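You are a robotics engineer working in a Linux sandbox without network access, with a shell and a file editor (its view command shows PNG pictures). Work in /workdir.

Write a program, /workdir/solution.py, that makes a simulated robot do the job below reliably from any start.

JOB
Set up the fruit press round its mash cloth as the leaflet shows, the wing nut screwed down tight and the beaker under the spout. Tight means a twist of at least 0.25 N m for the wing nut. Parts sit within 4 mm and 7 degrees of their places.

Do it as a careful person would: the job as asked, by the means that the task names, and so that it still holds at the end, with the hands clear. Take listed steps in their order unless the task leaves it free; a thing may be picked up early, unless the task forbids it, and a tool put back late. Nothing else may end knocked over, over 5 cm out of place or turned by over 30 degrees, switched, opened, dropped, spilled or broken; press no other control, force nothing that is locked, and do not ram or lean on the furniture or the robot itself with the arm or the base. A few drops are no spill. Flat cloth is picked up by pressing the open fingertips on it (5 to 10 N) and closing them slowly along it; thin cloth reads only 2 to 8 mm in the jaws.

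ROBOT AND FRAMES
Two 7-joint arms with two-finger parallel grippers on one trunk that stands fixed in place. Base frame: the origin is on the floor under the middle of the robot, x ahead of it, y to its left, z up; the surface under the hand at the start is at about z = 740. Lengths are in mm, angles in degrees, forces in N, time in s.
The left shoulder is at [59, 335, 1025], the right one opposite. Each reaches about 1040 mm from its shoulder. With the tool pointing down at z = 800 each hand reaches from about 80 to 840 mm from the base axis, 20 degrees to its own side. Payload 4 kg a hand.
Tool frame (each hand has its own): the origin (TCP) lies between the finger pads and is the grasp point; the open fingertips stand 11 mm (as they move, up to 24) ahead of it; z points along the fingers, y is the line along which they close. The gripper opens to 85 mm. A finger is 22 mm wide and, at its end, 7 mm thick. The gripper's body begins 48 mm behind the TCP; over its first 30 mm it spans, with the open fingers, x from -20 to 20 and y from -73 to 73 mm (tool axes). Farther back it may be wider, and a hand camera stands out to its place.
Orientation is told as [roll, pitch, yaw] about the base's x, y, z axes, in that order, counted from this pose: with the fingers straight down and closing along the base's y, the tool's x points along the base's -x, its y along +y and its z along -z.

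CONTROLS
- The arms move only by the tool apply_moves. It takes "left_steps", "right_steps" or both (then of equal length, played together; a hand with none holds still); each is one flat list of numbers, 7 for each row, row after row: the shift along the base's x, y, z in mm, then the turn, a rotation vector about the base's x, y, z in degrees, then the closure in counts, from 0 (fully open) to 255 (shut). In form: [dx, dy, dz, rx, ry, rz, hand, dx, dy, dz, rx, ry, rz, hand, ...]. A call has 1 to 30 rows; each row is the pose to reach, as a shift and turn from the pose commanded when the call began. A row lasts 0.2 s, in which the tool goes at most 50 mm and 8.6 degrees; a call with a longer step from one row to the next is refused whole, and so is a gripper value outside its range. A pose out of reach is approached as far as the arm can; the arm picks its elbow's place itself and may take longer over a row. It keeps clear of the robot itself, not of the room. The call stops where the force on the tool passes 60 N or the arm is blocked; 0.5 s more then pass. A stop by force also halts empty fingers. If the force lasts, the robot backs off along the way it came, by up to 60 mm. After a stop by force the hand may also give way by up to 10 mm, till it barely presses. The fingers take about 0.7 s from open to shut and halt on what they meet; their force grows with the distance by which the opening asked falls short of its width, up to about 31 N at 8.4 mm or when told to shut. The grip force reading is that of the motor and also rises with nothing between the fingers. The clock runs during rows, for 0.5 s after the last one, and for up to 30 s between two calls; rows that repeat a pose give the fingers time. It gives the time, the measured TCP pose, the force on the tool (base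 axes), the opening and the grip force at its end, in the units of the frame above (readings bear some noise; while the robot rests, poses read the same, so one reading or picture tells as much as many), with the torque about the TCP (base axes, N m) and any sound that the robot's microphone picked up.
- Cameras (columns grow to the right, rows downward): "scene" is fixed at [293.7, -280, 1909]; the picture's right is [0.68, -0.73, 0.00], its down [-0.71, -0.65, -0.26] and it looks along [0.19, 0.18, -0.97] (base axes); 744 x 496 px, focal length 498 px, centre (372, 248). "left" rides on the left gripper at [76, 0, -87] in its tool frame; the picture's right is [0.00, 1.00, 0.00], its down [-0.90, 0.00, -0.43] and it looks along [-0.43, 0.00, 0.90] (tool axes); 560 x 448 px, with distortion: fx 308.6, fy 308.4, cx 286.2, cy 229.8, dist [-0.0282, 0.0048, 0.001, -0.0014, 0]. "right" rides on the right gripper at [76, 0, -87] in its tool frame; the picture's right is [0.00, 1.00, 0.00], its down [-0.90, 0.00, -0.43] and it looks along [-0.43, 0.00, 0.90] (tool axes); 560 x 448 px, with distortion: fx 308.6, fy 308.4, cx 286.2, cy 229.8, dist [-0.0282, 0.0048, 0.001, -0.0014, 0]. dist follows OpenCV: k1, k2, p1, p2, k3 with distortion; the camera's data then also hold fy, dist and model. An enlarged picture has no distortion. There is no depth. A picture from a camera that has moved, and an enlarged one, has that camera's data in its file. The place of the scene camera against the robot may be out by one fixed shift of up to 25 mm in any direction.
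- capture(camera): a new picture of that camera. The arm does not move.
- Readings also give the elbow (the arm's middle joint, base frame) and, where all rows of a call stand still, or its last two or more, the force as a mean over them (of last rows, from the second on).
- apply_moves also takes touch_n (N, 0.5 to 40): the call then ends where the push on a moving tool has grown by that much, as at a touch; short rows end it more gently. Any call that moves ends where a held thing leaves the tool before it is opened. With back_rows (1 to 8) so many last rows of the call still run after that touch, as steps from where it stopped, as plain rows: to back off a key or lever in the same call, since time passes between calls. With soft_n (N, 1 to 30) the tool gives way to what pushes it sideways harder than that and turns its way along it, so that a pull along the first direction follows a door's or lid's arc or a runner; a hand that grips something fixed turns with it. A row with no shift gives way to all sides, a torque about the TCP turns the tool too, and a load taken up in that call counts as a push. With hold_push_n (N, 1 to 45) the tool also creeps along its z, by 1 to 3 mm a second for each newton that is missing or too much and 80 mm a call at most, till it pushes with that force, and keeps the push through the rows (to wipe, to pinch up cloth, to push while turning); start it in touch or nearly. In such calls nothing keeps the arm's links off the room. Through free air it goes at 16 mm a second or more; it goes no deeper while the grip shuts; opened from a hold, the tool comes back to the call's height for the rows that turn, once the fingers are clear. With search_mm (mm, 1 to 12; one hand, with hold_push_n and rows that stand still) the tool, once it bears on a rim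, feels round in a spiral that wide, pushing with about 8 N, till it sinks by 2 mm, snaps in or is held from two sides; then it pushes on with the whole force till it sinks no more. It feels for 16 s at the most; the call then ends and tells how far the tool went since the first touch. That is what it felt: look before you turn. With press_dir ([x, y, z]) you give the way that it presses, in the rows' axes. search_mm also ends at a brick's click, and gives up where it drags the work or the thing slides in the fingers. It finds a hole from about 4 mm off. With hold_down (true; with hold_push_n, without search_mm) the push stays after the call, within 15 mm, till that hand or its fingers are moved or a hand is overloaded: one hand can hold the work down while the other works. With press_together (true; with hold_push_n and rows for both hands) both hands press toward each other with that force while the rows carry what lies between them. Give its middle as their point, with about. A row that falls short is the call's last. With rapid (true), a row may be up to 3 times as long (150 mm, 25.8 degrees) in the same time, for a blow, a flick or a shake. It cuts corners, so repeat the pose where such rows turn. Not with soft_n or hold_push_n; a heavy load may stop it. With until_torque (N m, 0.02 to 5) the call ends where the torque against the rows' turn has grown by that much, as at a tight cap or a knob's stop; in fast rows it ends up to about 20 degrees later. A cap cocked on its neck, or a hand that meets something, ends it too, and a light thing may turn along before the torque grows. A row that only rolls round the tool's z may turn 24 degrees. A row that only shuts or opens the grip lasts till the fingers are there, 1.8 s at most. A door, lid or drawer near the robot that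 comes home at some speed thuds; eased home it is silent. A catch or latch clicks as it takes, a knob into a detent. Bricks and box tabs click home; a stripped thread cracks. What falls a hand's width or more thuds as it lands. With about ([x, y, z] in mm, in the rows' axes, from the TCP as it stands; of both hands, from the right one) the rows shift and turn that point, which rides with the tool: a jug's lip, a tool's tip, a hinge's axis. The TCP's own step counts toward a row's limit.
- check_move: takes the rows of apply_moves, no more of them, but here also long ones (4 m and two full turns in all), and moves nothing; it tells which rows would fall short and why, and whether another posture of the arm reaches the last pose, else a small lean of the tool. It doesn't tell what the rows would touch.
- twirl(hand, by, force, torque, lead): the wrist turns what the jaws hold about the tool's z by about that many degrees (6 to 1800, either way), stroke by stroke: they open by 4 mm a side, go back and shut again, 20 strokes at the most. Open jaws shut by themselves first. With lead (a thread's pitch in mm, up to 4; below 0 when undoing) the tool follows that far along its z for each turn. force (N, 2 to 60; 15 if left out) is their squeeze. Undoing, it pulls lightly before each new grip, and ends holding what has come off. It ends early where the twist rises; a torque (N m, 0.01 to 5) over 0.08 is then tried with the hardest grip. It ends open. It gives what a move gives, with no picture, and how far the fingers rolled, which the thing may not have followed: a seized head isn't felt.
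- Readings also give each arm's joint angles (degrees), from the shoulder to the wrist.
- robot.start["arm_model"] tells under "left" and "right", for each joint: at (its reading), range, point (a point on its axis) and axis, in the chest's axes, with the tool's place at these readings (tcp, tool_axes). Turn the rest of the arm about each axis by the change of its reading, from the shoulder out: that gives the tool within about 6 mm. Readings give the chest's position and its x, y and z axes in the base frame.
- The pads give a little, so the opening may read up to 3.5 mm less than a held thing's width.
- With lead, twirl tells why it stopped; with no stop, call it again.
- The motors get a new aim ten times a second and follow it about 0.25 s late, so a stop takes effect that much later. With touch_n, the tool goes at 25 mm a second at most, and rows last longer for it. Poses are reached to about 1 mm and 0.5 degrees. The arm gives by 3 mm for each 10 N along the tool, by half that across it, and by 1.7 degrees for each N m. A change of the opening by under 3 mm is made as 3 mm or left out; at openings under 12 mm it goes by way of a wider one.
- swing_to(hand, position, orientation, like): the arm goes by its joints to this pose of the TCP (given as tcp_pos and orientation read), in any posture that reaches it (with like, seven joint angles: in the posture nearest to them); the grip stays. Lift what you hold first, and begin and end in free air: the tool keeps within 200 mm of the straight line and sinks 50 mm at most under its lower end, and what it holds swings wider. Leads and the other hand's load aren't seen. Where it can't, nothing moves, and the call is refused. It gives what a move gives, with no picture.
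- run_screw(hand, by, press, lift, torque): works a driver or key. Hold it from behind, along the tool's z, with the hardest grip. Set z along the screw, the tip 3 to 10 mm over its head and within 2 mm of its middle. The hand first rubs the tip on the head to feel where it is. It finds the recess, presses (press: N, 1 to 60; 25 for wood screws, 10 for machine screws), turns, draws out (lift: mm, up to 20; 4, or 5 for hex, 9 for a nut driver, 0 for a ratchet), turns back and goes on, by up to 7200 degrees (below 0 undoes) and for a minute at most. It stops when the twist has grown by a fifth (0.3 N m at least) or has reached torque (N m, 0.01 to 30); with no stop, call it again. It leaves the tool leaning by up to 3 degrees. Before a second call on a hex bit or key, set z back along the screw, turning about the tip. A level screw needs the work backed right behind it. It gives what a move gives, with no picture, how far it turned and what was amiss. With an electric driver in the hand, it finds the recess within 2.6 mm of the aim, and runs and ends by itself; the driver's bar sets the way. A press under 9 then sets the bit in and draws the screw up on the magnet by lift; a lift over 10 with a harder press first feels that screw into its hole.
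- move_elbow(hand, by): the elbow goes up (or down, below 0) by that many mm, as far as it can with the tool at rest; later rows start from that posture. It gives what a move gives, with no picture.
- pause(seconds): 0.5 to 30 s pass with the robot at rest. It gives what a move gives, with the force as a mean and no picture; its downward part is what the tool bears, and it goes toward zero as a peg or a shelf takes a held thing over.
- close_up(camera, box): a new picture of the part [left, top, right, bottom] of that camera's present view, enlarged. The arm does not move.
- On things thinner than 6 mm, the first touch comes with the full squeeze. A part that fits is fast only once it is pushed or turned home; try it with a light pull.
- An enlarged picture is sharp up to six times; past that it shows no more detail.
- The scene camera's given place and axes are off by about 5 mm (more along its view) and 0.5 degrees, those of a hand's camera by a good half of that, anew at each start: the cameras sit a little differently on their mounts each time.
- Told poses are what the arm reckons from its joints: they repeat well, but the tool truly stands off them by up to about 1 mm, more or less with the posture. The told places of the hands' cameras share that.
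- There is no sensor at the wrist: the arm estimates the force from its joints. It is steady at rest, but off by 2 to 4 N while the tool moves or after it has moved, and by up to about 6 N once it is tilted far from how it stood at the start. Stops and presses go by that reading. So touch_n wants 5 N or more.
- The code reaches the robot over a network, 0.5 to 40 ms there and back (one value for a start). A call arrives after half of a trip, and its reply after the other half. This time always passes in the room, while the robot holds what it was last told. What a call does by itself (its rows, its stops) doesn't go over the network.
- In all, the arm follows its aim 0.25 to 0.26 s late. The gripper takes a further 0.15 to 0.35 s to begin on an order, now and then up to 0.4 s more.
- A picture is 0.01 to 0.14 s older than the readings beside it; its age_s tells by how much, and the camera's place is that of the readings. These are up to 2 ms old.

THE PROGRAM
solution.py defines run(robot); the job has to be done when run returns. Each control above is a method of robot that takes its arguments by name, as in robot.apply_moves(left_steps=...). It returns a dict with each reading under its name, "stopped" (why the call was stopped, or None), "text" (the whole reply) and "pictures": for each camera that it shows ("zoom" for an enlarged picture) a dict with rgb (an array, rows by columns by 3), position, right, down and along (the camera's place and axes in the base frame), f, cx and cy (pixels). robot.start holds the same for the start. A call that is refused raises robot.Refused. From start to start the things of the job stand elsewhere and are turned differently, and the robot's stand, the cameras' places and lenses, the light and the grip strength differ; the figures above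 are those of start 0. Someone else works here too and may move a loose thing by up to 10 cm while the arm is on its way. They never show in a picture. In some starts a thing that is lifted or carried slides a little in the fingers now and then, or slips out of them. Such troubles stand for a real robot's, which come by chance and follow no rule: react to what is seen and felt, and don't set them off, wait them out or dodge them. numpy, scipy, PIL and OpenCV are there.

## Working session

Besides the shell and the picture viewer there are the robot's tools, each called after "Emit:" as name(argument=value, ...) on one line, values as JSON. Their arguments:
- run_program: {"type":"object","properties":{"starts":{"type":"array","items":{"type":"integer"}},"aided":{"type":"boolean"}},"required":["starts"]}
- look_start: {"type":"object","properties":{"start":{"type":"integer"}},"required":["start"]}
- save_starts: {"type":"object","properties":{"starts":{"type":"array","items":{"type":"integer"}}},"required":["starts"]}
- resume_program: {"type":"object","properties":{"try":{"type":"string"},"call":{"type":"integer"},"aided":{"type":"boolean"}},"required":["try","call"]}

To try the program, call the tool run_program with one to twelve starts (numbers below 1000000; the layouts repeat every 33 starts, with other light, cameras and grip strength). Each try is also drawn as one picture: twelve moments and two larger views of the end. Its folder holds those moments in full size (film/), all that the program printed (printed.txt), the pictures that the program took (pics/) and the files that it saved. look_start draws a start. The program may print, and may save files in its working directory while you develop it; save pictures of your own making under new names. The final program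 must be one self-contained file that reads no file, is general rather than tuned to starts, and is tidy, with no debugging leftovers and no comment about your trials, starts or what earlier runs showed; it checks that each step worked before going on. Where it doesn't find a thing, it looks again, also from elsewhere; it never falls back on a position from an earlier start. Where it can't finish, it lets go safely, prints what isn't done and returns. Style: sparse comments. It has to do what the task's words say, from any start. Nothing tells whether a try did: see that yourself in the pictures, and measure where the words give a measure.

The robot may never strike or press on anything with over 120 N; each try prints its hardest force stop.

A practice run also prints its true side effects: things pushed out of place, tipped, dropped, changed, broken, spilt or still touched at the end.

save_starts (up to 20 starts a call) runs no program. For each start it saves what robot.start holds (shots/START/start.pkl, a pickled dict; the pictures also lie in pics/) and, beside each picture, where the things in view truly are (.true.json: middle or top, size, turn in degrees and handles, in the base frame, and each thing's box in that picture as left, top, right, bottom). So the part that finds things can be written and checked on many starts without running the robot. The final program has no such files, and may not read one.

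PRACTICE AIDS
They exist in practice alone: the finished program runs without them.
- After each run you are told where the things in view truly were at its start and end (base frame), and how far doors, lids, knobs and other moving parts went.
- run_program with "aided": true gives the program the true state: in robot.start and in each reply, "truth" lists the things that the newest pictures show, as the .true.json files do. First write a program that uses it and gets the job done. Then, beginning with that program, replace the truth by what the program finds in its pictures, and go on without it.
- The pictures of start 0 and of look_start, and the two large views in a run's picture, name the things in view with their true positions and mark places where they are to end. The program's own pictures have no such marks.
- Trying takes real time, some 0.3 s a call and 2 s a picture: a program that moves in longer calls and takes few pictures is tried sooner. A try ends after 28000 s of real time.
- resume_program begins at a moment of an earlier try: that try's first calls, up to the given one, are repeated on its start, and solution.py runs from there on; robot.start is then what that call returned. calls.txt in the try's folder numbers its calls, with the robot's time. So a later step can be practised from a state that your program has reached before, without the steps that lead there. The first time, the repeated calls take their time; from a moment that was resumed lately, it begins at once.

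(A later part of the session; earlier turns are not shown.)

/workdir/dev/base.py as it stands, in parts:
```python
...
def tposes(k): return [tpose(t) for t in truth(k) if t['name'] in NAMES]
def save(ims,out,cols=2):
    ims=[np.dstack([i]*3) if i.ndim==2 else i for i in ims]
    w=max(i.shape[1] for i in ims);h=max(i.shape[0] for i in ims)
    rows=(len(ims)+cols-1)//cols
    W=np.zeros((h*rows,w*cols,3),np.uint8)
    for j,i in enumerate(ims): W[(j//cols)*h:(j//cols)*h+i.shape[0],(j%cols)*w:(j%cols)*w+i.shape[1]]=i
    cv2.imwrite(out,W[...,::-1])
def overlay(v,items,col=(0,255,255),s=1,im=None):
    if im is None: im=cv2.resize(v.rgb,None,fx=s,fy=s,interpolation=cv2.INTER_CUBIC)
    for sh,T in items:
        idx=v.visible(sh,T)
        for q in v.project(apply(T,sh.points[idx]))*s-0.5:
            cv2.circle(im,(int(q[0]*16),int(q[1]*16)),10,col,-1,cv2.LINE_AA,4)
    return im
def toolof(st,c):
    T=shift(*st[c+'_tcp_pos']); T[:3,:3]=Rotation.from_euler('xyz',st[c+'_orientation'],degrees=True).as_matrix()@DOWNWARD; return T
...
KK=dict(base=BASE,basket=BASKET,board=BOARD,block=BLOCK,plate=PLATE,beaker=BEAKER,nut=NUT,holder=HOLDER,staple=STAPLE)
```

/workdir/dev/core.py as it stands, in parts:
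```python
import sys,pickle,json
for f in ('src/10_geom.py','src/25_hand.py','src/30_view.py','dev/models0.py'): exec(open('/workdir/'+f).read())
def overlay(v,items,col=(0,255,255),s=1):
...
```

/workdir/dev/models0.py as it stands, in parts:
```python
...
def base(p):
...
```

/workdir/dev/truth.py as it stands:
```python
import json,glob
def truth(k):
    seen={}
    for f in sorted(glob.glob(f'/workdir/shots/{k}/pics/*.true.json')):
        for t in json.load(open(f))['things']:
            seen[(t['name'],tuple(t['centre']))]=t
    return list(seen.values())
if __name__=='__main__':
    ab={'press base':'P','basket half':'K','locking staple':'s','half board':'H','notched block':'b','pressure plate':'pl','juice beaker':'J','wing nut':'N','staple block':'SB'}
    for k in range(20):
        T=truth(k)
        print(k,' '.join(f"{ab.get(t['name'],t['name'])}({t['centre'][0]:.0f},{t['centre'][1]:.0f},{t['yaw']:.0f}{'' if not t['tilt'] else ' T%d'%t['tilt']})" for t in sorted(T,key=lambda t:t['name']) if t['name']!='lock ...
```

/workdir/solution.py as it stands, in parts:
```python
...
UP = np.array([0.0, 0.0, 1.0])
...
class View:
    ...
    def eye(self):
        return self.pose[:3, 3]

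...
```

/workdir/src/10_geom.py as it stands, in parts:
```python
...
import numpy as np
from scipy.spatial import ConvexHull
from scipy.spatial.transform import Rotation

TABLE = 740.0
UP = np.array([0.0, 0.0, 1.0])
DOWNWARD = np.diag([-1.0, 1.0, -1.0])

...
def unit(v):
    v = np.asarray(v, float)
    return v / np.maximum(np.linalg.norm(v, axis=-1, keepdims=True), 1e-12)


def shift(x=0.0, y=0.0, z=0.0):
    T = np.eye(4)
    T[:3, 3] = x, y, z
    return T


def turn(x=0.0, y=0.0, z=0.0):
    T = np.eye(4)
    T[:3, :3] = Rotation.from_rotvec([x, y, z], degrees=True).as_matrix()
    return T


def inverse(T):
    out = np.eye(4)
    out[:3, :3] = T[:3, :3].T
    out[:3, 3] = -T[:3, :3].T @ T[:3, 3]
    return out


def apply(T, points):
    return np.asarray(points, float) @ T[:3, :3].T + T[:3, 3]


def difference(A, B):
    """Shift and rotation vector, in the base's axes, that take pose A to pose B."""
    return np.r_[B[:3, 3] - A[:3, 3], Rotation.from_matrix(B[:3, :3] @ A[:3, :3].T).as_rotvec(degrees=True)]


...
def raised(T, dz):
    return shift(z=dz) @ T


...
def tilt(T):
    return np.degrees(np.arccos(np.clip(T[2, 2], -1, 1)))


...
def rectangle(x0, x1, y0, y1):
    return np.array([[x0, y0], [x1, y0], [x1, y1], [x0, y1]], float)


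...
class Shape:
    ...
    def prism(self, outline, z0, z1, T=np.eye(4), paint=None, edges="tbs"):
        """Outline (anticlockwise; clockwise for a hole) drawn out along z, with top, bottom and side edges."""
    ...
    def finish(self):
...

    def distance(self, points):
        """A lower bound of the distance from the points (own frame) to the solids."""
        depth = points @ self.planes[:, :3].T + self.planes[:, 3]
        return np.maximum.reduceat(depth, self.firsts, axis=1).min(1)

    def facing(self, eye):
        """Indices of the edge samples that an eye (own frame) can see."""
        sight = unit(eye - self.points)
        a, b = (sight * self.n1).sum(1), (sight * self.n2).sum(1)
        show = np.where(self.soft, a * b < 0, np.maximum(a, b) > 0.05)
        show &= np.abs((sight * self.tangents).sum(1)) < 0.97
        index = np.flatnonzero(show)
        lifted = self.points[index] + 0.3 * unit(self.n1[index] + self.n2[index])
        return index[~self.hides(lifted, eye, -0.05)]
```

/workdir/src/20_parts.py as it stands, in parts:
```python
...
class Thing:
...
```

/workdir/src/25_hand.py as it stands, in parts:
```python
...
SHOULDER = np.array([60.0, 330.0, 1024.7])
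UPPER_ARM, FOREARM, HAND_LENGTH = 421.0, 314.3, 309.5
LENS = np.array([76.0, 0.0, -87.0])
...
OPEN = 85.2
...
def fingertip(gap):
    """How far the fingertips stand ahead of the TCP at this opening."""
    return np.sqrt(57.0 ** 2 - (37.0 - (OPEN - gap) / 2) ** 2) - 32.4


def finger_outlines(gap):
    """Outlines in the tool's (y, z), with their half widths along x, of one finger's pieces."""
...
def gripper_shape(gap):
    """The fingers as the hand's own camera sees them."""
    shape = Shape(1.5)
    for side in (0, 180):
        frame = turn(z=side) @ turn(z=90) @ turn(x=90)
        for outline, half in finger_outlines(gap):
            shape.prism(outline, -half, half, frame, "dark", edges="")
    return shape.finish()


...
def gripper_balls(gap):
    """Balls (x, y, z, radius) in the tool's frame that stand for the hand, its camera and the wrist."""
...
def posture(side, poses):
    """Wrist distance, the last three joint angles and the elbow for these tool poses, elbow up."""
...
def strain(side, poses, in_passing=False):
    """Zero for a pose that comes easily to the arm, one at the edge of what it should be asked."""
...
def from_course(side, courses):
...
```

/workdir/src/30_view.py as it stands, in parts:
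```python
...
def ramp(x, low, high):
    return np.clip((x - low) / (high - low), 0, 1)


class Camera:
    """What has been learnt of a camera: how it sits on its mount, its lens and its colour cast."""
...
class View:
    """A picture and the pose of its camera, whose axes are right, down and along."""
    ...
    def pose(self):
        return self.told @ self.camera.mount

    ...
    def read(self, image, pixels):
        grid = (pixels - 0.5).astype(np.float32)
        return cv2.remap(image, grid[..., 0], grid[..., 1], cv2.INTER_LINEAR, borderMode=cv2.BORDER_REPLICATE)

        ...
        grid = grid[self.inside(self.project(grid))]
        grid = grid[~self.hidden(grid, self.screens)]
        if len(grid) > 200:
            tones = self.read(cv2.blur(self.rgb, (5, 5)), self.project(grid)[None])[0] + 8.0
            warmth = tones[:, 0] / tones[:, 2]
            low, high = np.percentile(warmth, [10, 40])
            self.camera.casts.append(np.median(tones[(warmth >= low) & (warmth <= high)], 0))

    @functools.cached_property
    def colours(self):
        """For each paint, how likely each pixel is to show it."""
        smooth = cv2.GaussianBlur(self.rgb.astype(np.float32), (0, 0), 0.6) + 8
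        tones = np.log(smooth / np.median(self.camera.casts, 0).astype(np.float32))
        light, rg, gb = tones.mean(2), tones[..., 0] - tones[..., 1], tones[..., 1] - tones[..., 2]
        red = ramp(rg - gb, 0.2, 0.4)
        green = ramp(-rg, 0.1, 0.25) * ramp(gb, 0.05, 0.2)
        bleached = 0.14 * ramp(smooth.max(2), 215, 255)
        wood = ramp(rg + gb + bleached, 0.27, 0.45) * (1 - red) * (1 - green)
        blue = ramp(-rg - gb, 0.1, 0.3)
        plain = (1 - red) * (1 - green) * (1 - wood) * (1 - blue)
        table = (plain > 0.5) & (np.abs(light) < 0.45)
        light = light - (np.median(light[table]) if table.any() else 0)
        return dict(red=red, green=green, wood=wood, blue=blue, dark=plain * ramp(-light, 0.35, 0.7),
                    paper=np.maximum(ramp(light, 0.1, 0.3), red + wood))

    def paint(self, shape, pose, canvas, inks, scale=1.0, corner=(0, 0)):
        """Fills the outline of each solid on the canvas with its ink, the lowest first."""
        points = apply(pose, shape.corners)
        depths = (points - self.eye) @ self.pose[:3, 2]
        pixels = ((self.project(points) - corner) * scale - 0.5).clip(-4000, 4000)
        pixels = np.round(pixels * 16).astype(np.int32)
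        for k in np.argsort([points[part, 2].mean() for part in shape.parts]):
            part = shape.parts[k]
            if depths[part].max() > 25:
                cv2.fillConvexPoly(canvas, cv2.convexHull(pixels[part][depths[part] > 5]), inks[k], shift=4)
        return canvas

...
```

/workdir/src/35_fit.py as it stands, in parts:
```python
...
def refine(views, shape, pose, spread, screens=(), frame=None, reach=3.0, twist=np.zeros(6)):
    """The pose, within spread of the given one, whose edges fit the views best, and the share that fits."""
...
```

```bash
cd /workdir; cat > src/40_plan.py <<'E'
# ---------------------------------------------------------------- grips

class Grip:
    """A way to pinch a part: the tool's pose in the part's frame."""

    def __init__(self, pose, width, cost):
        self.pose, self.width, self.cost = pose, width, cost


def pinches(frame, width, face, anchors, cost=0.0):
    """Grips that close along the frame's y on a face (x0, x1, z0, z1), leaning every way about that line."""
    x0, x1, z0, z1 = face
    spots = np.stack(np.meshgrid(np.linspace(x0, x1, 25), [0.0], np.linspace(z0, z1, 11)), -1).reshape(-1, 3)
    area = (x1 - x0) * (z1 - z0)
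    for (x, z), lean, bite, flip in itertools.product(anchors, range(-180, 180, 8), (-1, 2, 5, 8), (0, 180)):
        tip = shift(x, 0, z) @ turn(y=lean + 4) @ turn(y=180) @ turn(z=flip) @ shift(z=bite)
        local = apply(inverse(tip), spots)
        held = ((np.abs(local[:, 0]) < 11) & (local[:, 2] < 0) & (local[:, 2] > -37)).mean() * area / min(area, 280)
        if held > 0.35:
            yield Grip(frame @ tip @ shift(z=-fingertip(width)), width, cost + 3 * max(1 - held, 0) ** 2 + abs(x) / 90)


@functools.lru_cache(maxsize=None)
def grips_of(kind):
    across, along = turn(z=90), (0, 12, -12, 22, -22, 29, -29)
    families = {
        BASKET: [(turn(z=25.2 * k) @ shift(59.9) @ across, 7, (-10, 10, 70, 92), [(0, 83)], 0.25 * k * k)
                 for k in range(-2, 3)],
        BOARD: [(shift(NOTCH) @ across, 14, (-40, 40, 12, 25), [(x, 19) for x in along])],
        BLOCK: [(np.eye(4), 14, (-40, 40, 1.5, 18.5), [(x, 11) for x in along]),
                (across, 80, (-7, 7, 0, 20), [(0, 10)], 2.5)],
        PLATE: [(np.eye(4), 30, (-1, 1, 9, 20), [(0, 13)])],
        NUT: [(np.eye(4), 27.6, (-1, 1, 2, 18), [(0, 9)])],
        STAPLE: [(across, 30, (-3, 3, 3, 16), [(0, 9)]), (np.eye(4), 6, (-15, 15, 4, 16), [(0, 10)], 0.3)],
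        BEAKER: [(np.eye(4), 49.5, (-1, 1, 26, 49), [(0, 33)])]}
    return [grip for family in families[kind] for grip in pinches(*family)]


def likenesses(kind):
    """The turns of a part after which it looks the same."""
    turns = [turn(z=yaw) for yaw in range(0, 360, kind.period)]
    return turns + [T @ shift(z=20) @ turn(x=180) for T in turns] if kind is BLOCK else turns


# ---------------------------------------------------------------- clearance and routes

ROOMY = 25.0


def clearance(side, poses, balls, things):
    """For each tool pose, how far the balls it carries and the forearm stay from the things and the table."""
    poses = np.asarray(poses)
    points = balls[:, :3] @ poses[:, :3, :3].transpose(0, 2, 1) + poses[:, None, :3, 3]
    wrist = poses[:, :3, 3] - HAND_LENGTH * poses[:, :3, 2]
    forearm = np.linspace(wrist, posture(side, poses)[4], 7, axis=1)
    points, radii = np.concatenate([points, forearm], 1), np.r_[balls[:, 3], np.full(7, 52.0)]
    gaps = np.minimum((points[..., 2] - radii).min(1) - TABLE, ROOMY)
    low, high = points.min(1) - 52 - ROOMY, points.max(1) + 52 + ROOMY
    for thing in things:
        middle, shape = apply(thing.pose, thing.shape.middle), thing.shape
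        near = np.flatnonzero((np.maximum(low - middle, middle - high) < shape.radius).all(1))
        local = apply(inverse(thing.pose), points[near])
        margin = radii + (10 if thing.kind is LEAFLET else 0)
        which, ball = np.nonzero(np.maximum(shape.low - local, local - shape.high).max(2) - margin < ROOMY)
        if len(which):
            np.minimum.at(gaps, near[which], shape.distance(local[which, ball]) - margin[ball])
    return gaps


def hand_balls(gap, load=None, in_hand=None):
    balls = gripper_balls(round(min(gap, OPEN)))
    if load is None:
        return balls
    points = apply(in_hand, load.points[::max(1, len(load.points) // 250)])
    return np.r_[balls, np.c_[points, np.zeros(len(points))]]


def within_reach(side, course):
    """This course, drawn in toward the shoulder until the arm reaches it."""
    course = course.copy()
    inward = unit(SHOULDER[:2] * [1, side] - course[:2])
    while posture(side, from_course(side, course))[0][0] > 705 and course[0] > 300:
        course[:2] += 8 * inward
    return course


def plan_route(side, start, goal, balls, things, rng):
    """Courses from start to goal that keep in reach, clear of the things and well above the table."""
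    ends = from_course(side, [start, goal])
    end_gaps, end_strain = clearance(side, ends, balls, things), strain(side, ends, True).max()

    def lowest(poses):
        return (poses[:, 2, :3] @ balls[:, :3].T - balls[:, 3]).min(1) + poses[:, 2, 3]

    def length(route):
        return np.abs(np.diff(route, axis=0) * [1, 1, 1, 1.5, 2, 2]).max(1)

    def passable(route):
        poses = from_course(side, np.concatenate([np.linspace(a, b, int(d / 12) + 2)
                                                  for a, b, d in zip(route, route[1:], length(route))]))
        if strain(side, poses, True).max() > max(1, end_strain + 0.02):
            return False
        away = poses[:, None, :3, 3] - ends[:, :3, 3]
        floor = (lowest(ends) - 12 + 0.8 * np.linalg.norm(away[..., :2], axis=2)).min(1)
        if (lowest(poses) < np.minimum(floor, TABLE + 100)).any():
            return False
        need = np.minimum((end_gaps - 1.5 + 0.06 * np.linalg.norm(away, axis=2)).min(1), 18)
        return all((clearance(side, poses[k::4], balls, things) >= need[k::4]).all() for k in range(min(4, len(poses))))

    def above(course, z):
        return within_reach(side, np.r_[course[:2], max(course[2], z), course[3:]])

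    routes = [[start, goal]]
    for z in range(860, 1150, 35):
        a, b = above(start, z), above(goal, z)
        routes += [[start, a, goal], [start, b, goal], [start, a, b, goal]]
    for attempt in range(4):
        for route in sorted((np.array(r) for r in routes), key=lambda r: (length(r) + 60).sum()):
            if passable(route):
                return route[np.r_[True, length(route) > 0.01]]
        routes = []
        for _ in range(80):
            z = rng.uniform(880, 1130)
            a, b = (above(c + rng.normal(0, [15, 15, 0, 0, 0, 0]) * attempt, z) for c in (start, goal))
            between = a + rng.uniform(0.2, 0.8) * (b - a) + rng.normal(0, [90, 90, 40, 0, 0, 0])
            between[4:] *= rng.uniform(1 - 0.3 * attempt, 1)
            routes.append([start, a, within_reach(side, between), b, goal])
    return None


# ---------------------------------------------------------------- choosing how to take a part and put it down

LIFT = 45.0


class Spot:
    """Where a part is to be put: poses that will do, and the way in, as shifts in the base frame."""

    def __init__(self, poses, way_in, slack=3.0):
        self.poses, self.way_in, self.slack = np.asarray(poses), np.asarray(way_in, float), slack


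def awkwardness(side, poses, shifts):
    """A cost for tool poses, also when shifted so; infinite where the arm should not try."""
    worst = np.max([strain(side, shift(*s) @ poses) for s in [(0, 0, 0), *shifts]], axis=0)
    lean = np.degrees(np.arccos(np.clip(-poses[..., 2, 2], -1, 1)))
    sight = poses[..., 2, :3] @ unit(LENS)
    cost = 1.5 * worst ** 2 + (lean / 55) ** 2 + 2 * ramp(-sight, -0.8, -0.3)
    return np.where((worst < 1) & (lean < 66) & (side * poses[..., 1, 3] > -400), cost, np.inf)


def tightness(gap):
    return 1.2 * (1 - min(gap, 6) / 6) ** 2 if gap > 1.2 else np.inf


def pick_opening(side, tool, width, things):
    """The opening with which to come down round a part, and a cost for how tight that is."""
    path = [raised(tool, dz) for dz in (0, 12, 25, LIFT)]
    options = [(tightness(clearance(side, path, hand_balls(width + 2 * slack), things).min()) + extra,
                min(width + 2 * slack, OPEN)) for slack, extra in ((9, 0), (4.5, 0.4))]
    return min(options)


def ways_out(tool):
    return [unit(UP - tool[:3, 2]), -tool[:3, 2], UP, unit(UP - 3 * tool[:3, 2] * [1, 1, 0])]


def way_out(side, tool, gap, things):
    """The shift that takes the open hand away from a part, and the least clearance on the way."""
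    options = []
    for way in ways_out(tool):
        path = np.array([shift(*(d * way)) @ tool for d in (0, 8, 16, 28, 42, 58)])
        if strain(side, path, True).max() < 1:
            gaps = clearance(side, path, hand_balls(gap), things)
            options.append((min(gaps.min(), 2.5) + 0.02 * gaps.sum(), gaps.min(), 58 * way))
    return max(options, key=lambda option: option[0])[1:] if options else (-1.0, 58 * UP)


def put_cost(side, kind, grip, pose, spot, things):
    tool = pose @ grip.pose
    corners = np.r_[spot.way_in, [[0, 0, 0]]]
    path = [shift(*s) @ tool for a, b in zip(corners, corners[1:]) for s in np.linspace(a, b, 3)]
    gap = clearance(side, path, hand_balls(grip.width), things).min()
    if gap > 1.2:
        gap = min(gap, 2.5 + way_out(side, tool, grip.width + 2 * spot.slack, things + [Thing(kind, pose)])[0],
                  clearance(side, [tool], hand_balls(grip.width + 2 * spot.slack), things)[0] + 1)
    return tightness(gap)


class Move:
    """One part taken by one arm with one grip, from a pose to a pose."""

    def __init__(self, cost, side, grip, source, opening, target):
        self.cost, self.side, self.grip = cost, side, grip
        self.source, self.opening, self.target = source, opening, target


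def choose_move(thing, spot, things, sides, bound=np.inf, shunned=()):
    """The best way to bring a thing to a spot in one go, or None; sides maps each arm's side to an extra cost."""
    grips = grips_of(thing.kind)
    poses, costs = np.array([grip.pose for grip in grips]), np.array([grip.cost for grip in grips])
    sources = thing.pose @ np.array(likenesses(thing.kind))
    others = [other for other in things if other is not thing]
    upright = np.flatnonzero(((spot.poses[:, None] @ poses)[..., 2, 2] < -0.4).any(0))
    queue = []
    for side, extra in sides.items():
        take = awkwardness(side, sources[:, None] @ poses[upright], [LIFT * UP])
        put = awkwardness(side, spot.poses[:, None] @ poses[upright], spot.way_in)
        for k in np.flatnonzero(np.isfinite(take.min(0) + put.min(0))):
            queue.append((extra + costs[upright[k]] + take[:, k].min() + put[:, k].min(), side, grips[upright[k]],
                          take[:, k] - take[:, k].min(), put[:, k] - put[:, k].min()))
    best = None
    for cost, side, grip, take, put in sorted(queue, key=lambda entry: entry[0]):
        if cost >= bound:
            break
        cost += sum(3.0 for other in shunned if np.abs(difference(other.pose, grip.pose)).max() < 10)
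        extra, j = cheapest(put, lambda j: put_cost(side, thing.kind, grip, spot.poses[j], spot, others), bound - cost)
        if cost + extra < bound:
            more, i = cheapest(take, lambda i: pick_opening(side, sources[i] @ grip.pose, grip.width, things)[0],
                               bound - cost - extra)
            if cost + extra + more < bound:
                bound = cost + extra + more
                opening = pick_opening(side, sources[i] @ grip.pose, grip.width, things)[1]
                best = Move(bound, side, grip, sources[i], opening, spot.poses[j])
                bound -= 0.08
    return best


def cheapest(costs, further, bound):
    """The least sum of a known cost and a further one that is slow to find, and its index."""
    best = np.inf, None
    for index in np.argsort(costs)[:10]:
        if costs[index] >= min(bound, best[0] - 0.08):
            break
        best = min(best, (costs[index] + further(index), index), key=lambda entry: entry[0])
    return best


E
cat > src/45_places.py <<'E'
# ---------------------------------------------------------------- the leaflet's places, in the base's frame

class Place:
    def __init__(self, name, kind, pose, way_in):
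        self.name, self.kind, self.pose, self.way_in = name, kind, pose, np.array(way_in, float)


def pair(name, kind, pose, way_in):
    """Two places opposite each other."""
    return [Place(name, kind, turn(z=yaw) @ pose, apply(turn(z=yaw), way_in)) for yaw in (0, 180)]


LAYER = CLOTH_TOP + BATTEN_TOP - 6
STEPS = [
    pair("basket half", BASKET, shift(z=TRAY_FLOOR), [(34, 0, 50), (30, 0, 22), (1, 0, 19)]),
    pair("staple", STAPLE, shift(0, LUG_HOLE[1], TRAY_FLOOR + LUG_TOP), [(0, 8, 55), (0, 0, 27)]),
    pair("half board", BOARD, shift(z=CLOTH_TOP), [(28, 0, 45), (25, 0, 28), (0, 0, 25)]),
    pair("lower block", BLOCK, shift(0, NOTCH, LAYER), [(0, 16, 35), (0, 0, 11)]),
    pair("upper block", BLOCK, shift(NOTCH, 0, LAYER + 14) @ turn(z=90), [(16, 0, 35), (0, 0, 11)]),
    [Place("pressure plate", PLATE, shift(z=LAYER + 34), [(0, 0, 62), (0, 0, 47)])],
    [Place("wing nut", NUT, shift(z=SPINDLE_TOP - 3), [(0, 0, 24), (0, 0, 8)])],
    [Place("beaker", BEAKER, shift(*BEAKER_SPOT), [(0, -48, 30), (0, -45, 6), (0, 0, 5)])]]


def spot_of(place, base):
    turns = [turn(z=yaw) for yaw in range(0, 360, 15)] if place.kind is NUT else likenesses(place.kind)
    return Spot(base @ place.pose @ np.array(turns), place.way_in @ base[:3, :3].T)


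E
cat > dev/t_plan.py <<'E'
exec(open('/workdir/dev/base.py').read())
def world(k):
    things=[Thing(KK[n],T) for n,T in tposes(k)]
    return things
for k in map(int,sys.argv[1:]):
    things=world(k); base=[t for t in things if t.kind is BASE][0]; out=[]; t0=time.time()
    for step in STEPS:
        todo=list(step)
        while todo:
            best=None
            for p in todo:
                for t in things:
                    if t.kind is p.kind and t.place is None:
                        m=choose_move(t,spot_of(p,base.pose),things,{1:0,-1:0},best[0].cost if best else np.inf)
                        if m: best=(m,p,t)
            if best is None:
                p=todo[0]; c=[t for t in things if t.kind is p.kind and t.place is None]
                t=c[0] if c else Thing(p.kind,np.eye(4)); 
                if not c: things.append(t)
                out.append(f'{p.name[:5]}:'+('NONE' if c else '?'))
            else:
                m,p,t=best; T=m.target@m.grip.pose
                out.append(f"{p.name[:5]}:{'L' if m.side>0 else 'R'}{m.cost:.1f}/{180-tilt(T):.0f}"+(f'w{m.grip.width}' if p.kind in(STAPLE,) or m.grip.width==80 else ''))
            t.pose=base.pose@p.pose; t.place=p; todo.remove(p)
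    print(k,' '.join(out),f'{time.time()-t0:.0f}s',flush=True)
E
timeout 550 python3 dev/t_plan.py 0 1 2
```

```text
0 baske:R0.7/24 baske:L0.9/16 stapl:R0.5/8w30 stapl:R2.7/16w30 half :R1.2/8 half :L1.3/8 lower:R0.8/4 lower:L1.8/32 upper:R0.8/4 upper:L0.8/12 press:R0.9/8 wing :R0.5/16 beake:R0.7/32 44s
1 baske:L1.1/24 baske:L3.1/40 stapl:R2.0/16w6 stapl:R4.0/32w6 half :R2.7/32 half :NONE lower:R1.1/20 lower:L1.3/20 upper:R1.4/28 upper:R5.4/28w80 press:R1.6/24 wing :R1.0/24 beake:L0.7/32 23s
2 baske:L0.7/24 baske:R1.0/24 stapl:R0.5/8w30 stapl:R0.5/8w30 half :R1.2/8 half :L1.3/8 lower:L0.8/4 lower:L0.8/4 upper:R0.8/4 upper:L1.3/24 press:R0.4/8 wing :R0.2/8 beake:NONE 84s
```

```bash
cd /workdir; python3 - <<'E'
s=open('src/10_geom.py').read()
s=s.replace("from scipy.spatial import ConvexHull\n","from scipy.ndimage import map_coordinates\nfrom scipy.spatial import ConvexHull\n")
a=s.index("    def distance(self, points):"); b=s.index("    def facing(")
s=s[:a]+'''    @functools.cached_property
    def field(self):
        """A grid of the distance to the solids, out to FAR, and its spacing."""
        step = max(1.5, self.radius / 65)
        grid = np.full(((self.high - self.low + 2 * FAR) / step).astype(int) + 2, FAR, np.float32)
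        for corners, planes in zip(self.solids, np.split(self.planes.astype(np.float32), self.firsts[1:])):
            first, last = (corners.min(0) - self.low) // step, (corners.max(0) - self.low + 2 * FAR) // step + 1
            box = tuple(slice(int(a), int(b)) for a, b in zip(first, last))
            x, y, z = ((axis * step + low - FAR).astype(np.float32) for axis, low in zip(np.ogrid[box], self.low))
            depth = functools.reduce(np.maximum, ((a * x + b * y) + (c * z + d) for a, b, c, d in planes))
            out = [np.maximum(np.maximum(c.min() - axis, axis - c.max()), 0) for axis, c in zip((x, y, z), corners.T)]
            beyond = np.sqrt(out[0] ** 2 + out[1] ** 2 + out[2] ** 2)
            grid[box] = np.minimum(grid[box], np.where(beyond > 0, np.maximum(depth, beyond), depth))
        return grid, step

    def distance(self, points):
        """A lower bound of the distance from the points (own frame) to the solids."""
        grid, step = self.field
        return map_coordinates(grid, ((points - self.low + FAR) / step).T, order=1, cval=FAR)

'''+s[b:]
s=s.replace("TABLE = 740.0\n","TABLE = 740.0\nFAR = 72.0\n")
open('src/10_geom.py','w').write(s)

s=open('src/40_plan.py').read()
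s=s.replace("ROOMY = 25.0","ROOMY = 20.0")
a=s.index("def clearance("); b=s.index("def hand_balls")
s=s[:a]+'''def clearance(side, poses, balls, things):
    """For each tool pose, how far the balls it carries and the forearm stay from the things and the table."""
    poses = np.asarray(poses)
    points = balls[:, :3] @ poses[:, :3, :3].transpose(0, 2, 1) + poses[:, None, :3, 3]
    wrist = poses[:, :3, 3] - HAND_LENGTH * poses[:, :3, 2]
    forearm = np.linspace(wrist, posture(side, poses)[4], 7, axis=1)
    points, radii = np.concatenate([points, forearm], 1), np.r_[balls[:, 3], np.full(7, 52.0)]
    x, y, z = np.moveaxis(points, 2, 0).astype(np.float32)
    gaps = np.minimum((z - radii).min(1) - TABLE, ROOMY)
    reach = (radii + ROOMY).astype(np.float32)
    for thing in things:
        corners = apply(thing.pose, thing.shape.corners).astype(np.float32)
        low, high = corners.min(0), corners.max(0)
        which, ball = np.nonzero((z < high[2] + reach) & (x > low[0] - reach) & (x < high[0] + reach)
                                 & (y > low[1] - reach) & (y < high[1] + reach))
        if len(which):
            distances = thing.shape.distance(apply(inverse(thing.pose), points[which, ball]))
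            np.minimum.at(gaps, which, distances - radii[ball] - (10 if thing.kind is LEAFLET else 0))
    return gaps


'''+s[b:]
a=s.index("def tightness("); b=s.index("def pick_opening")
s=s[:a]+'''def tightness(gap):
    return np.where(gap > 1.2, 1.2 * (1 - np.minimum(gap, 6) / 6) ** 2, np.inf)


'''+s[b:]
a=s.index("def choose_move(")
s=s[:a]+'''def choose_move(thing, spot, things, sides, bound=np.inf, shunned=()):
    """The best way to bring a thing to a spot in one go, or None; sides maps each arm's side to an extra cost."""
    grips = grips_of(thing.kind)
    poses = np.array([grip.pose for grip in grips])
    sources = thing.pose @ np.array(likenesses(thing.kind))
    others = [other for other in things if other is not thing]
    usable = np.flatnonzero(((spot.poses[:, None] @ poses)[..., 2, 2] < -0.4).any(0))
    queue = []
    for side, extra in sides.items():
        take = awkwardness(side, sources[:, None] @ poses[usable], [LIFT * UP])
        put = awkwardness(side, spot.poses[:, None] @ poses[usable], spot.way_in)
        for k in np.flatnonzero(np.isfinite(take.min(0) + put.min(0))):
            grip = grips[usable[k]]
            cost = extra + grip.cost + sum(3.0 for old in shunned if np.abs(difference(old.pose, grip.pose)).max() < 10)
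            queue.append((cost + take[:, k].min() + put[:, k].min(), cost, side, grip, take[:, k], put[:, k]))
    best = None
    for least, cost, side, grip, take, put in sorted(queue, key=lambda entry: entry[0]):
        if least >= bound:
            break
        put, j = cheapest(put, bound - cost - take.min(),
                          lambda js: clearance(side, spot.poses[js] @ grip.pose,
                                               hand_balls(grip.width + 2 * spot.slack), others) + 1,
                          lambda j: put_cost(side, thing.kind, grip, spot.poses[j], spot, others))
        take, i = cheapest(take, bound - cost - put,
                           lambda js: clearance(side, sources[js] @ grip.pose, hand_balls(grip.width + 9), others),
                           lambda i: pick_opening(side, sources[i] @ grip.pose, grip.width, things)[0])
        if cost + put + take < bound:
            best = Move(cost + put + take, side, grip, sources[i], spot.poses[j])
            bound = best.cost - 0.1
    return best


def cheapest(costs, bound, quick_gaps, full_cost):
    """The least sum under the bound of a known cost and one that is slow to find, and its index."""
    best = np.inf, None
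    hopeful = np.flatnonzero(costs < bound)
    if len(hopeful):
        for least, index in sorted(zip(costs[hopeful] + tightness(quick_gaps(hopeful)), hopeful)):
            if least >= min(bound, best[0] - 0.1):
                break
            best = min(best, (costs[index] + full_cost(index), index), key=lambda entry: entry[0])
    return best


'''
s=s.replace('''    def __init__(self, cost, side, grip, source, opening, target):
        self.cost, self.side, self.grip = cost, side, grip
        self.source, self.opening, self.target = source, opening, target
''','''    def __init__(self, cost, side, grip, source, target):
        self.cost, self.side, self.grip, self.source, self.target = cost, side, grip, source, target
''')
open('src/40_plan.py','w').write(s)
E
timeout 550 python3 -m cProfile -s tottime dev/t_plan.py 0 1 2 | head -30
```

```text
0 baske:R0.6/24 baske:L0.9/16 stapl:R0.4/8w30 stapl:L2.6/24w30 half :R1.1/8 half :L1.3/8 lower:R0.8/4 lower:L1.8/32 upper:R0.8/4 upper:L0.8/12 press:R0.9/8 wing :R0.5/16 beake:R0.6/24 10s
1 baske:L1.0/24 baske:L3.0/40 stapl:R2.0/16w6 stapl:R4.1/32w6 half :R2.6/32 half :NONE lower:R1.1/20 lower:L1.3/20 upper:R1.4/28 upper:R5.4/28w80 press:R1.6/24 wing :R1.0/24 beake:L0.6/24 6s
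2 baske:L0.6/24 baske:R0.9/24 stapl:R0.4/8w30 stapl:R0.5/8w30 half :R1.1/8 half :L1.2/8 lower:L0.8/4 lower:R0.8/4 upper:L0.8/4 upper:L1.3/24 press:R0.4/8 wing :R0.2/8 beake:NONE 12s
         17088441 function calls (17073265 primitive calls) in 29.169 seconds

   Ordered by: internal time

   ncalls  tottime  percall  cumtime  percall filename:lineno(function)
    17472    6.634    0.000   22.887    0.001 40_plan.py:50(clearance)
   917358    3.481    0.000    3.481    0.000 {method 'reduce' of 'numpy.ufunc' objects}
    22330    1.779    0.000    5.550    0.000 25_hand.py:59(posture)
   347159    1.696    0.000    1.761    0.000 10_geom.py:43(apply)
    89071    1.654    0.000    1.654    0.000 {built-in method scipy.ndimage._nd_image.geometric_transform}
   270910    0.984    0.000    0.984    0.000 {method 'nonzero' of 'numpy.ndarray' objects}
        9    0.731    0.081    1.411    0.157 10_geom.py:144(field)
    44782    0.668    0.000    2.103    0.000 numeric.py:1556(cross)
   339284    0.621    0.000    0.992    0.000 numeric.py:1420(normalize_axis_tuple)
    89071    0.497    0.000    4.759    0.000 10_geom.py:159(distance)
      102    0.492    0.005   28.262    0.277 40_plan.py:198(choose_move)
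    98071    0.452    0.000    0.691    0.000 10_geom.py:36(inverse)
   169516    0.438    0.000    1.618    0.000 numeric.py:1482(moveaxis)
     1041    0.420    0.000    0.420    0.000 10_geom.py:153(<genexpr>)
   102987    0.363    0.000    0.888    0.000 _linalg.py:2623(norm)
    28593    0.342    0.000    0.488    0.000 _index_tricks_impl.py:344(__getitem__)
    89071    0.328    0.000    2.846    0.000 _interpolation.py:374(map_coordinates)
   394160    0.307    0.000    0.307    0.000 {method 'astype' of 'numpy.ndarray' objects}
    78604    0.307    0.000    0.969    0.000 10_geom.py:19(unit)
   185710    0.301    0.000    0.406    0.000 _twodim_base_impl.py:176(eye)
    20464    0.288    0.000    0.665    0.000 function_base.py:26(linspace)
    89071    0.259    0.000    0.259    0.000 {method 'at' of 'numpy.ufunc' objects}/workdir/src/40_plan.py:221: RuntimeWarning: invalid value encountered in scalar subtract
  take, i = cheapest(take, bound - cost - put,
```

```bash
cd /workdir; cat > /tmp/a.py <<'E'
exec(open('/workdir/dev/base.py').read())
things=[Thing(KK[n],T) for n,T in tposes(2)]
base=[t for t in things if t.kind is BASE][0]
b=[t for t in things if t.kind is BEAKER][0]
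th=[base]+[Thing(p.kind,base.pose@p.pose) for s in STEPS[:-1] for p in s]
spot=spot_of(STEPS[-1][0],base.pose)
for g in grips_of(BEAKER):
    if g.pose[2,2]>-0.7 or abs(g.pose[2,3]+0)<0: continue
    put=awkwardness(-1,spot.poses@g.pose,spot.way_in)
    gaps=clearance(-1,spot.poses@g.pose,hand_balls(g.width+6),th)
    take=awkwardness(-1,b.pose@np.array(likenesses(BEAKER))@g.pose,[LIFT*UP])
    ok=np.isfinite(put)
    if ok.any():
        j=np.argmax(np.where(ok,gaps,-99)); print(g.pose[:3,3],g.pose[:3,2],g.pose[:3,0],round(g.cost,2),put[j].round(2),gaps[j].round(1),take.min().round(2),put_cost(-1,BEAKER,g,spot.poses[j],spot,th), gaps.max().round(1))
E
python3 /tmp/a.py | head -40
```

```text
[-14.33   0.    50.07] [ 0.64  0.   -0.77] [-0.77  0.   -0.64] 0.4 2.76 -1.0 2.53 inf 20.0
[-14.33   0.    50.07] [ 0.64  0.   -0.77] [0.77 0.   0.64] 0.4 0.76 -1.0 0.53 inf 20.0
[-12.4    0.    47.77] [ 0.64  0.   -0.77] [-0.77  0.   -0.64] 0.14 2.76 -1.1 2.53 inf 20.0
[-12.4    0.    47.77] [ 0.64  0.   -0.77] [0.77 0.   0.64] 0.14 0.76 -1.1 0.53 inf 20.0
[-10.47   0.    45.48] [ 0.64  0.   -0.77] [-0.77  0.   -0.64] 0.02 2.75 -1.9 2.53 inf 20.0
[-10.47   0.    45.48] [ 0.64  0.   -0.77] [0.77 0.   0.64] 0.02 0.75 -1.9 0.53 inf 20.0
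[-8.54  0.   43.18] [ 0.64  0.   -0.77] [-0.77  0.   -0.64] 0.0 2.75 -1.4 2.53 inf 20.0
[-8.54  0.   43.18] [ 0.64  0.   -0.77] [0.77 0.   0.64] 0.0 0.75 -1.4 0.53 inf 20.0
[-11.81   0.    51.9 ] [ 0.53  0.   -0.85] [-0.85  0.   -0.53] 0.4 2.61 -1.6 2.34 inf 20.0
[-11.81   0.    51.9 ] [ 0.53  0.   -0.85] [0.85 0.   0.53] 0.4 0.61 -1.6 0.34 inf 20.0
[-10.22   0.    49.36] [ 0.53  0.   -0.85] [-0.85  0.   -0.53] 0.16 2.61 -1.3 2.34 inf 20.0
[-10.22   0.    49.36] [ 0.53  0.   -0.85] [0.85 0.   0.53] 0.16 0.61 -1.3 0.34 inf 20.0
[-8.63  0.   46.81] [ 0.53  0.   -0.85] [-0.85  0.   -0.53] 0.02 2.6 -1.9 2.34 inf 20.0
[-8.63  0.   46.81] [ 0.53  0.   -0.85] [0.85 0.   0.53] 0.02 0.6 -1.9 0.34 inf 18.9
[-7.04  0.   44.27] [ 0.53  0.   -0.85] [-0.85  0.   -0.53] 0.0 2.34 -1.8 2.34 inf 20.0
[-7.04  0.   44.27] [ 0.53  0.   -0.85] [0.85 0.   0.53] 0.0 0.34 -1.8 0.34 inf 17.2
[-9.06  0.   53.36] [ 0.41  0.   -0.91] [-0.91  0.   -0.41] 0.4 2.09 -2.1 1.71 inf 20.0
[-9.06  0.   53.36] [ 0.41  0.   -0.91] [0.91 0.   0.41] 0.4 0.57 -2.1 0.19 inf 6.4
[-7.84  0.   50.62] [ 0.41  0.   -0.91] [-0.91  0.   -0.41] 0.18 2.08 -1.1 1.71 inf 20.0
[-7.84  0.   50.62] [ 0.41  0.   -0.91] [0.91 0.   0.41] 0.18 0.57 -1.1 0.19 inf 4.4
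[-6.62  0.   47.88] [ 0.41  0.   -0.91] [-0.91  0.   -0.41] 0.02 2.08 -1.1 1.71 inf 20.0
[-6.62  0.   47.88] [ 0.41  0.   -0.91] [0.91 0.   0.41] 0.02 0.56 -1.1 0.19 inf 3.1
[-5.4   0.   45.14] [ 0.41  0.   -0.91] [-0.91  0.   -0.41] 0.0 2.07 -1.6 1.71 inf 20.0
[-5.4   0.   45.14] [ 0.41  0.   -0.91] [0.91 0.   0.41] 0.0 0.55 -1.6 0.19 inf 1.9
[-6.14  0.   54.42] [ 0.28  0.   -0.96] [-0.96  0.   -0.28] 0.4 1.11 -2.9 1.11 inf 19.5
[-6.14  0.   54.42] [ 0.28  0.   -0.96] [0.96 0.   0.28] 0.4 0.08 -2.9 0.08 inf 0.4
[-5.32  0.   51.54] [ 0.28  0.   -0.96] [-0.96  0.   -0.28] 0.22 1.69 -1.9 1.11 inf 18.3
[-5.32  0.   51.54] [ 0.28  0.   -0.96] [0.96 0.   0.28] 0.22 0.66 -1.9 0.08 inf -1.0
[-4.49  0.   48.66] [ 0.28  0.   -0.96] [-0.96  0.   -0.28] 0.02 1.11 -2.9 1.11 inf 17.3
[-4.49  0.   48.66] [ 0.28  0.   -0.96] [0.96 0.   0.28] 0.02 0.08 -2.9 0.08 inf -1.6
[-3.66  0.   45.77] [ 0.28  0.   -0.96] [-0.96  0.   -0.28] 0.0 1.67 -2.2 1.11 inf 16.5
[-3.66  0.   45.77] [ 0.28  0.   -0.96] [0.96 0.   0.28] 0.0 0.64 -2.2 0.08 inf -1.0
[-3.1   0.   55.07] [ 0.14  0.   -0.99] [-0.99  0.   -0.14] 0.4 2.07 -2.0 0.6 inf 2.5
[-3.1   0.   55.07] [ 0.14  0.   -0.99] [0.99 0.   0.14] 0.4 1.49 -2.0 0.02 inf -1.3
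[-2.68  0.   52.1 ] [ 0.14  0.   -0.99] [-0.99  0.   -0.14] 0.22 2.04 -1.6 0.6 inf 1.8
[-2.68  0.   52.1 ] [ 0.14  0.   -0.99] [0.99 0.   0.14] 0.22 1.46 -1.6 0.02 inf -1.3
[-2.27  0.   49.13] [ 0.14  0.   -0.99] [-0.99  0.   -0.14] 0.02 2.02 -1.3 0.6 inf 1.4
[-2.27  0.   49.13] [ 0.14  0.   -0.99] [0.99 0.   0.14] 0.02 1.43 -1.3 0.02 inf -1.2
[-1.85  0.   46.16] [ 0.14  0.   -0.99] [-0.99  0.   -0.14] 0.0 1.48 -1.6 0.6 inf 1.1
[-1.85  0.   46.16] [ 0.14  0.   -0.99] [0.99 0.   0.14] 0.0 0.89 -1.6 0.02 inf -0.9
```

```bash
cd /workdir; python3 - <<'E'
s=open('src/40_plan.py').read()
s=s.replace('''        BEAKER: [(np.eye(4), 49.5, (-1, 1, 26, 49), [(0, 33)])]}''','''        BEAKER: [(np.eye(4), 49.5, (-1, 1, 26, 49), [(0, 33), (6, 33), (-6, 33)]),
                 (shift(y=21.5), 6, (-8, 8, 36, 52), [(0, 42)], 2.0)]}''')
s=s.replace("(lean < 66)","(lean < 70)")
s=s.replace('''        take, i = cheapest(take, bound - cost - put,''','''        if j is None:
            continue
        take, i = cheapest(take, bound - cost - put,''')
s=s.replace("            best = min(best, (costs[index] + full_cost(index), index), key=lambda entry: entry[0])","            best = min(best, (costs[index] + full_cost(index), index), key=lambda entry: entry[0])")
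open('src/40_plan.py','w').write(s)
s=open('src/45_places.py').read()
s=s.replace("[(0, -48, 30), (0, -45, 6), (0, 0, 5)]","[(0, -19, 32), (0, -18, 6), (0, 0, 5)]")
open('src/45_places.py','w').write(s)
s=open('src/25_hand.py').read()
s=s.replace('''        for outline, half in finger_outlines(gap):
            shape.prism(outline, -half, half, frame, "dark", edges="")
    return shape.finish()''','''        for k, (outline, half) in enumerate(finger_outlines(gap)):
            shape.prism(outline, -half, half, frame, "dark", edges="" if k else "tbs")
    shape.prism(rectangle(-20, 20, -38, 38), -100, -48, paint="dark", edges="")
    return shape.finish()''')
open('src/25_hand.py','w').write(s)
s=open('dev/base.py').read()
s+='''
def load_views(run,cams=None):
    L=pickle.load(open(run+'/log.pkl','rb')); V=[]; st=L[0][2]; cams=cams or {c:Camera() for c in('left','right','scene')}
    for n,kw,r,t in L[1:]:
        if isinstance(r,tuple): continue
        if 'clock' in r: st=r
        if n in('capture','close_up'):
            c=kw['camera']; v=View(list(r['pictures'].values())[0],cams[c]); v.kind=n; v.name=c
            if c!='scene':
                v.tool=toolof(st,c); v.gap=st[c+'_finger_gap']; v.screens=[(gripper_shape(round(v.gap)),v.tool,3.)]
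            V.append(v)
    return V
'''
open('dev/base.py','w').write(s)
E
cat > /tmp/a.py <<'E'
exec(open('/workdir/dev/base.py').read())
par,poses,cams,VP,VF=pickle.load(open('/workdir/dev/b2.pkl','rb'))
V=load_views('/workdir/runs/008_start2'); ims=[]
for v in V:
    v.camera.mount=cams[v.name][0]; v.camera.zoom=1+cams[v.name][1]
    if v.kind!='capture': continue
    v.screens=[]; sh=gripper_shape(round(v.gap,1))
    T,q=refine([v],sh,v.tool,np.array([2,2,2,.2,.2,.2]),frame=v.tool,reach=2)
    print(v.name,v.gap,round(q,2),(inverse(v.pose)@T)[:3,3],difference(np.eye(4),inverse(v.tool)@T), difference(v.tool,T)[:3])
    ims.append(overlay(v,[(sh,T)],s=2)[430:])
save([ims[i] for i in (1,9,17,19,20,22)],'/tmp/m1.png',2)
E
python3 /tmp/a.py; (timeout 570 python3 dev/t_plan.py 1 2 3 4 5 6 7 8 9 10 11 12 13 14 15 16 17 18 19 > /tmp/plan.txt 2>&1 &)
```

```text
right 85.3 0.85 [  0.1   34.22 112.65] [-1.31  0.31  1.21 -0.03 -0.07  0.09] [ 1.28 -0.14 -1.26]
right 85.3 0.73 [  0.13  34.25 112.7 ] [-1.34  0.31  1.35 -0.05 -0.08  0.09] [ 1.02 -1.16 -1.16]
right 85.3 0.8 [  0.09  34.22 112.73] [-0.3   0.54  1.1  -0.06 -0.09  0.11] [ 0.39 -0.51 -1.08]
right 85.3 0.8 [  0.11  34.23 112.61] [-0.11  0.24  1.32 -0.14 -0.05  0.13] [ 0.11 -0.23 -1.32]
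right 85.3 0.72 [  0.11  34.35 112.57] [-0.63 -0.42  1.34  0.   -0.04  0.12] [ 0.07  0.71 -1.37]
right 85.3 0.79 [  0.12  35.12 110.9 ] [-1.41 -0.37 -0.18 -0.   -0.09  0.06] [0.79 1.09 0.6 ]
right 85.3 0.85 [  0.12  34.19 112.59] [-1.66 -0.81  2.12 -0.02 -0.05  0.06] [ 2.02  1.85 -0.66]
right 85.3 0.74 [ -0.04  34.43 112.21] [-0.74 -0.    0.36 -0.04  0.02 -0.2 ] [-0.7  -0.4   0.13]
left 85.3 0.72 [  1.96  32.1  107.96] [-0.08  0.12 -0.5   0.06  0.04 -0.11] [0.01 0.13 0.5 ]
left 85.3 0.78 [  1.81  32.22 108.18] [-0.08 -0.79  0.05  0.03  0.04 -0.12] [ 0.79  0.09 -0.03]
left 85.3 0.72 [  1.81  32.26 108.13] [ 0.29 -0.53 -0.   -0.09 -0.03 -0.07] [ 0.38  0.47 -0.01]
left 85.3 0.67 [  1.82  32.   108.13] [ 0.59  0.03 -0.56  0.08  0.03 -0.06] [0.03 0.73 0.35]
left 85.3 0.67 [  1.89  32.04 108.08] [ 0.94  0.2  -0.48  0.01  0.05 -0.21] [-0.68  0.83  0.09]
left 85.3 0.68 [  1.91  32.1  108.1 ] [-0.16  0.2  -0.01  0.08  0.02 -0.08] [0.09 0.24 0.02]
left 85.3 0.75 [  1.83  32.23 108.11] [-0.08 -0.59 -0.22  0.   -0.05 -0.14] [0.59 0.03 0.23]
left 85.3 0.67 [  1.66  32.17 107.94] [ 0.77 -0.71 -0.28  0.04  0.04 -0.05] [0.89 0.56 0.24]
left 85.3 0.69 [  1.84  32.13 108.1 ] [ 0.67  0.33 -0.26  0.05 -0.   -0.12] [0.34 0.71 0.11]
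left 60.5 0.71 [  1.79  32.25 108.3 ] [ 0.49  0.21 -0.12  0.02 -0.01 -0.12] [0.21 0.51 0.02]
left 40.3 0.77 [  1.77  32.26 107.83] [ 0.69  0.19 -0.54 -0.   -0.05 -0.12] [0.19 0.79 0.38]
left 27.4 0.8 [  1.79  33.09 107.34] [ 0.15  0.21 -1.35 -0.06 -0.09 -0.11] [0.2  0.43 1.28]
left 14.4 0.81 [  1.83  33.71 107.12] [-0.32  0.26 -1.82 -0.17 -0.05 -0.19] [0.25 0.08 1.84]
left 6.8 0.81 [  1.74  33.9  108.03] [-0.88  0.16 -1.07 -0.06 -0.    0.05] [ 0.15 -0.63  1.24]
left 0.0 0.79 [  2.47  34.43 112.07] [-3.09  0.88  2.35 -0.02 -0.03 -0.04] [ 0.87 -3.53 -1.63]
```

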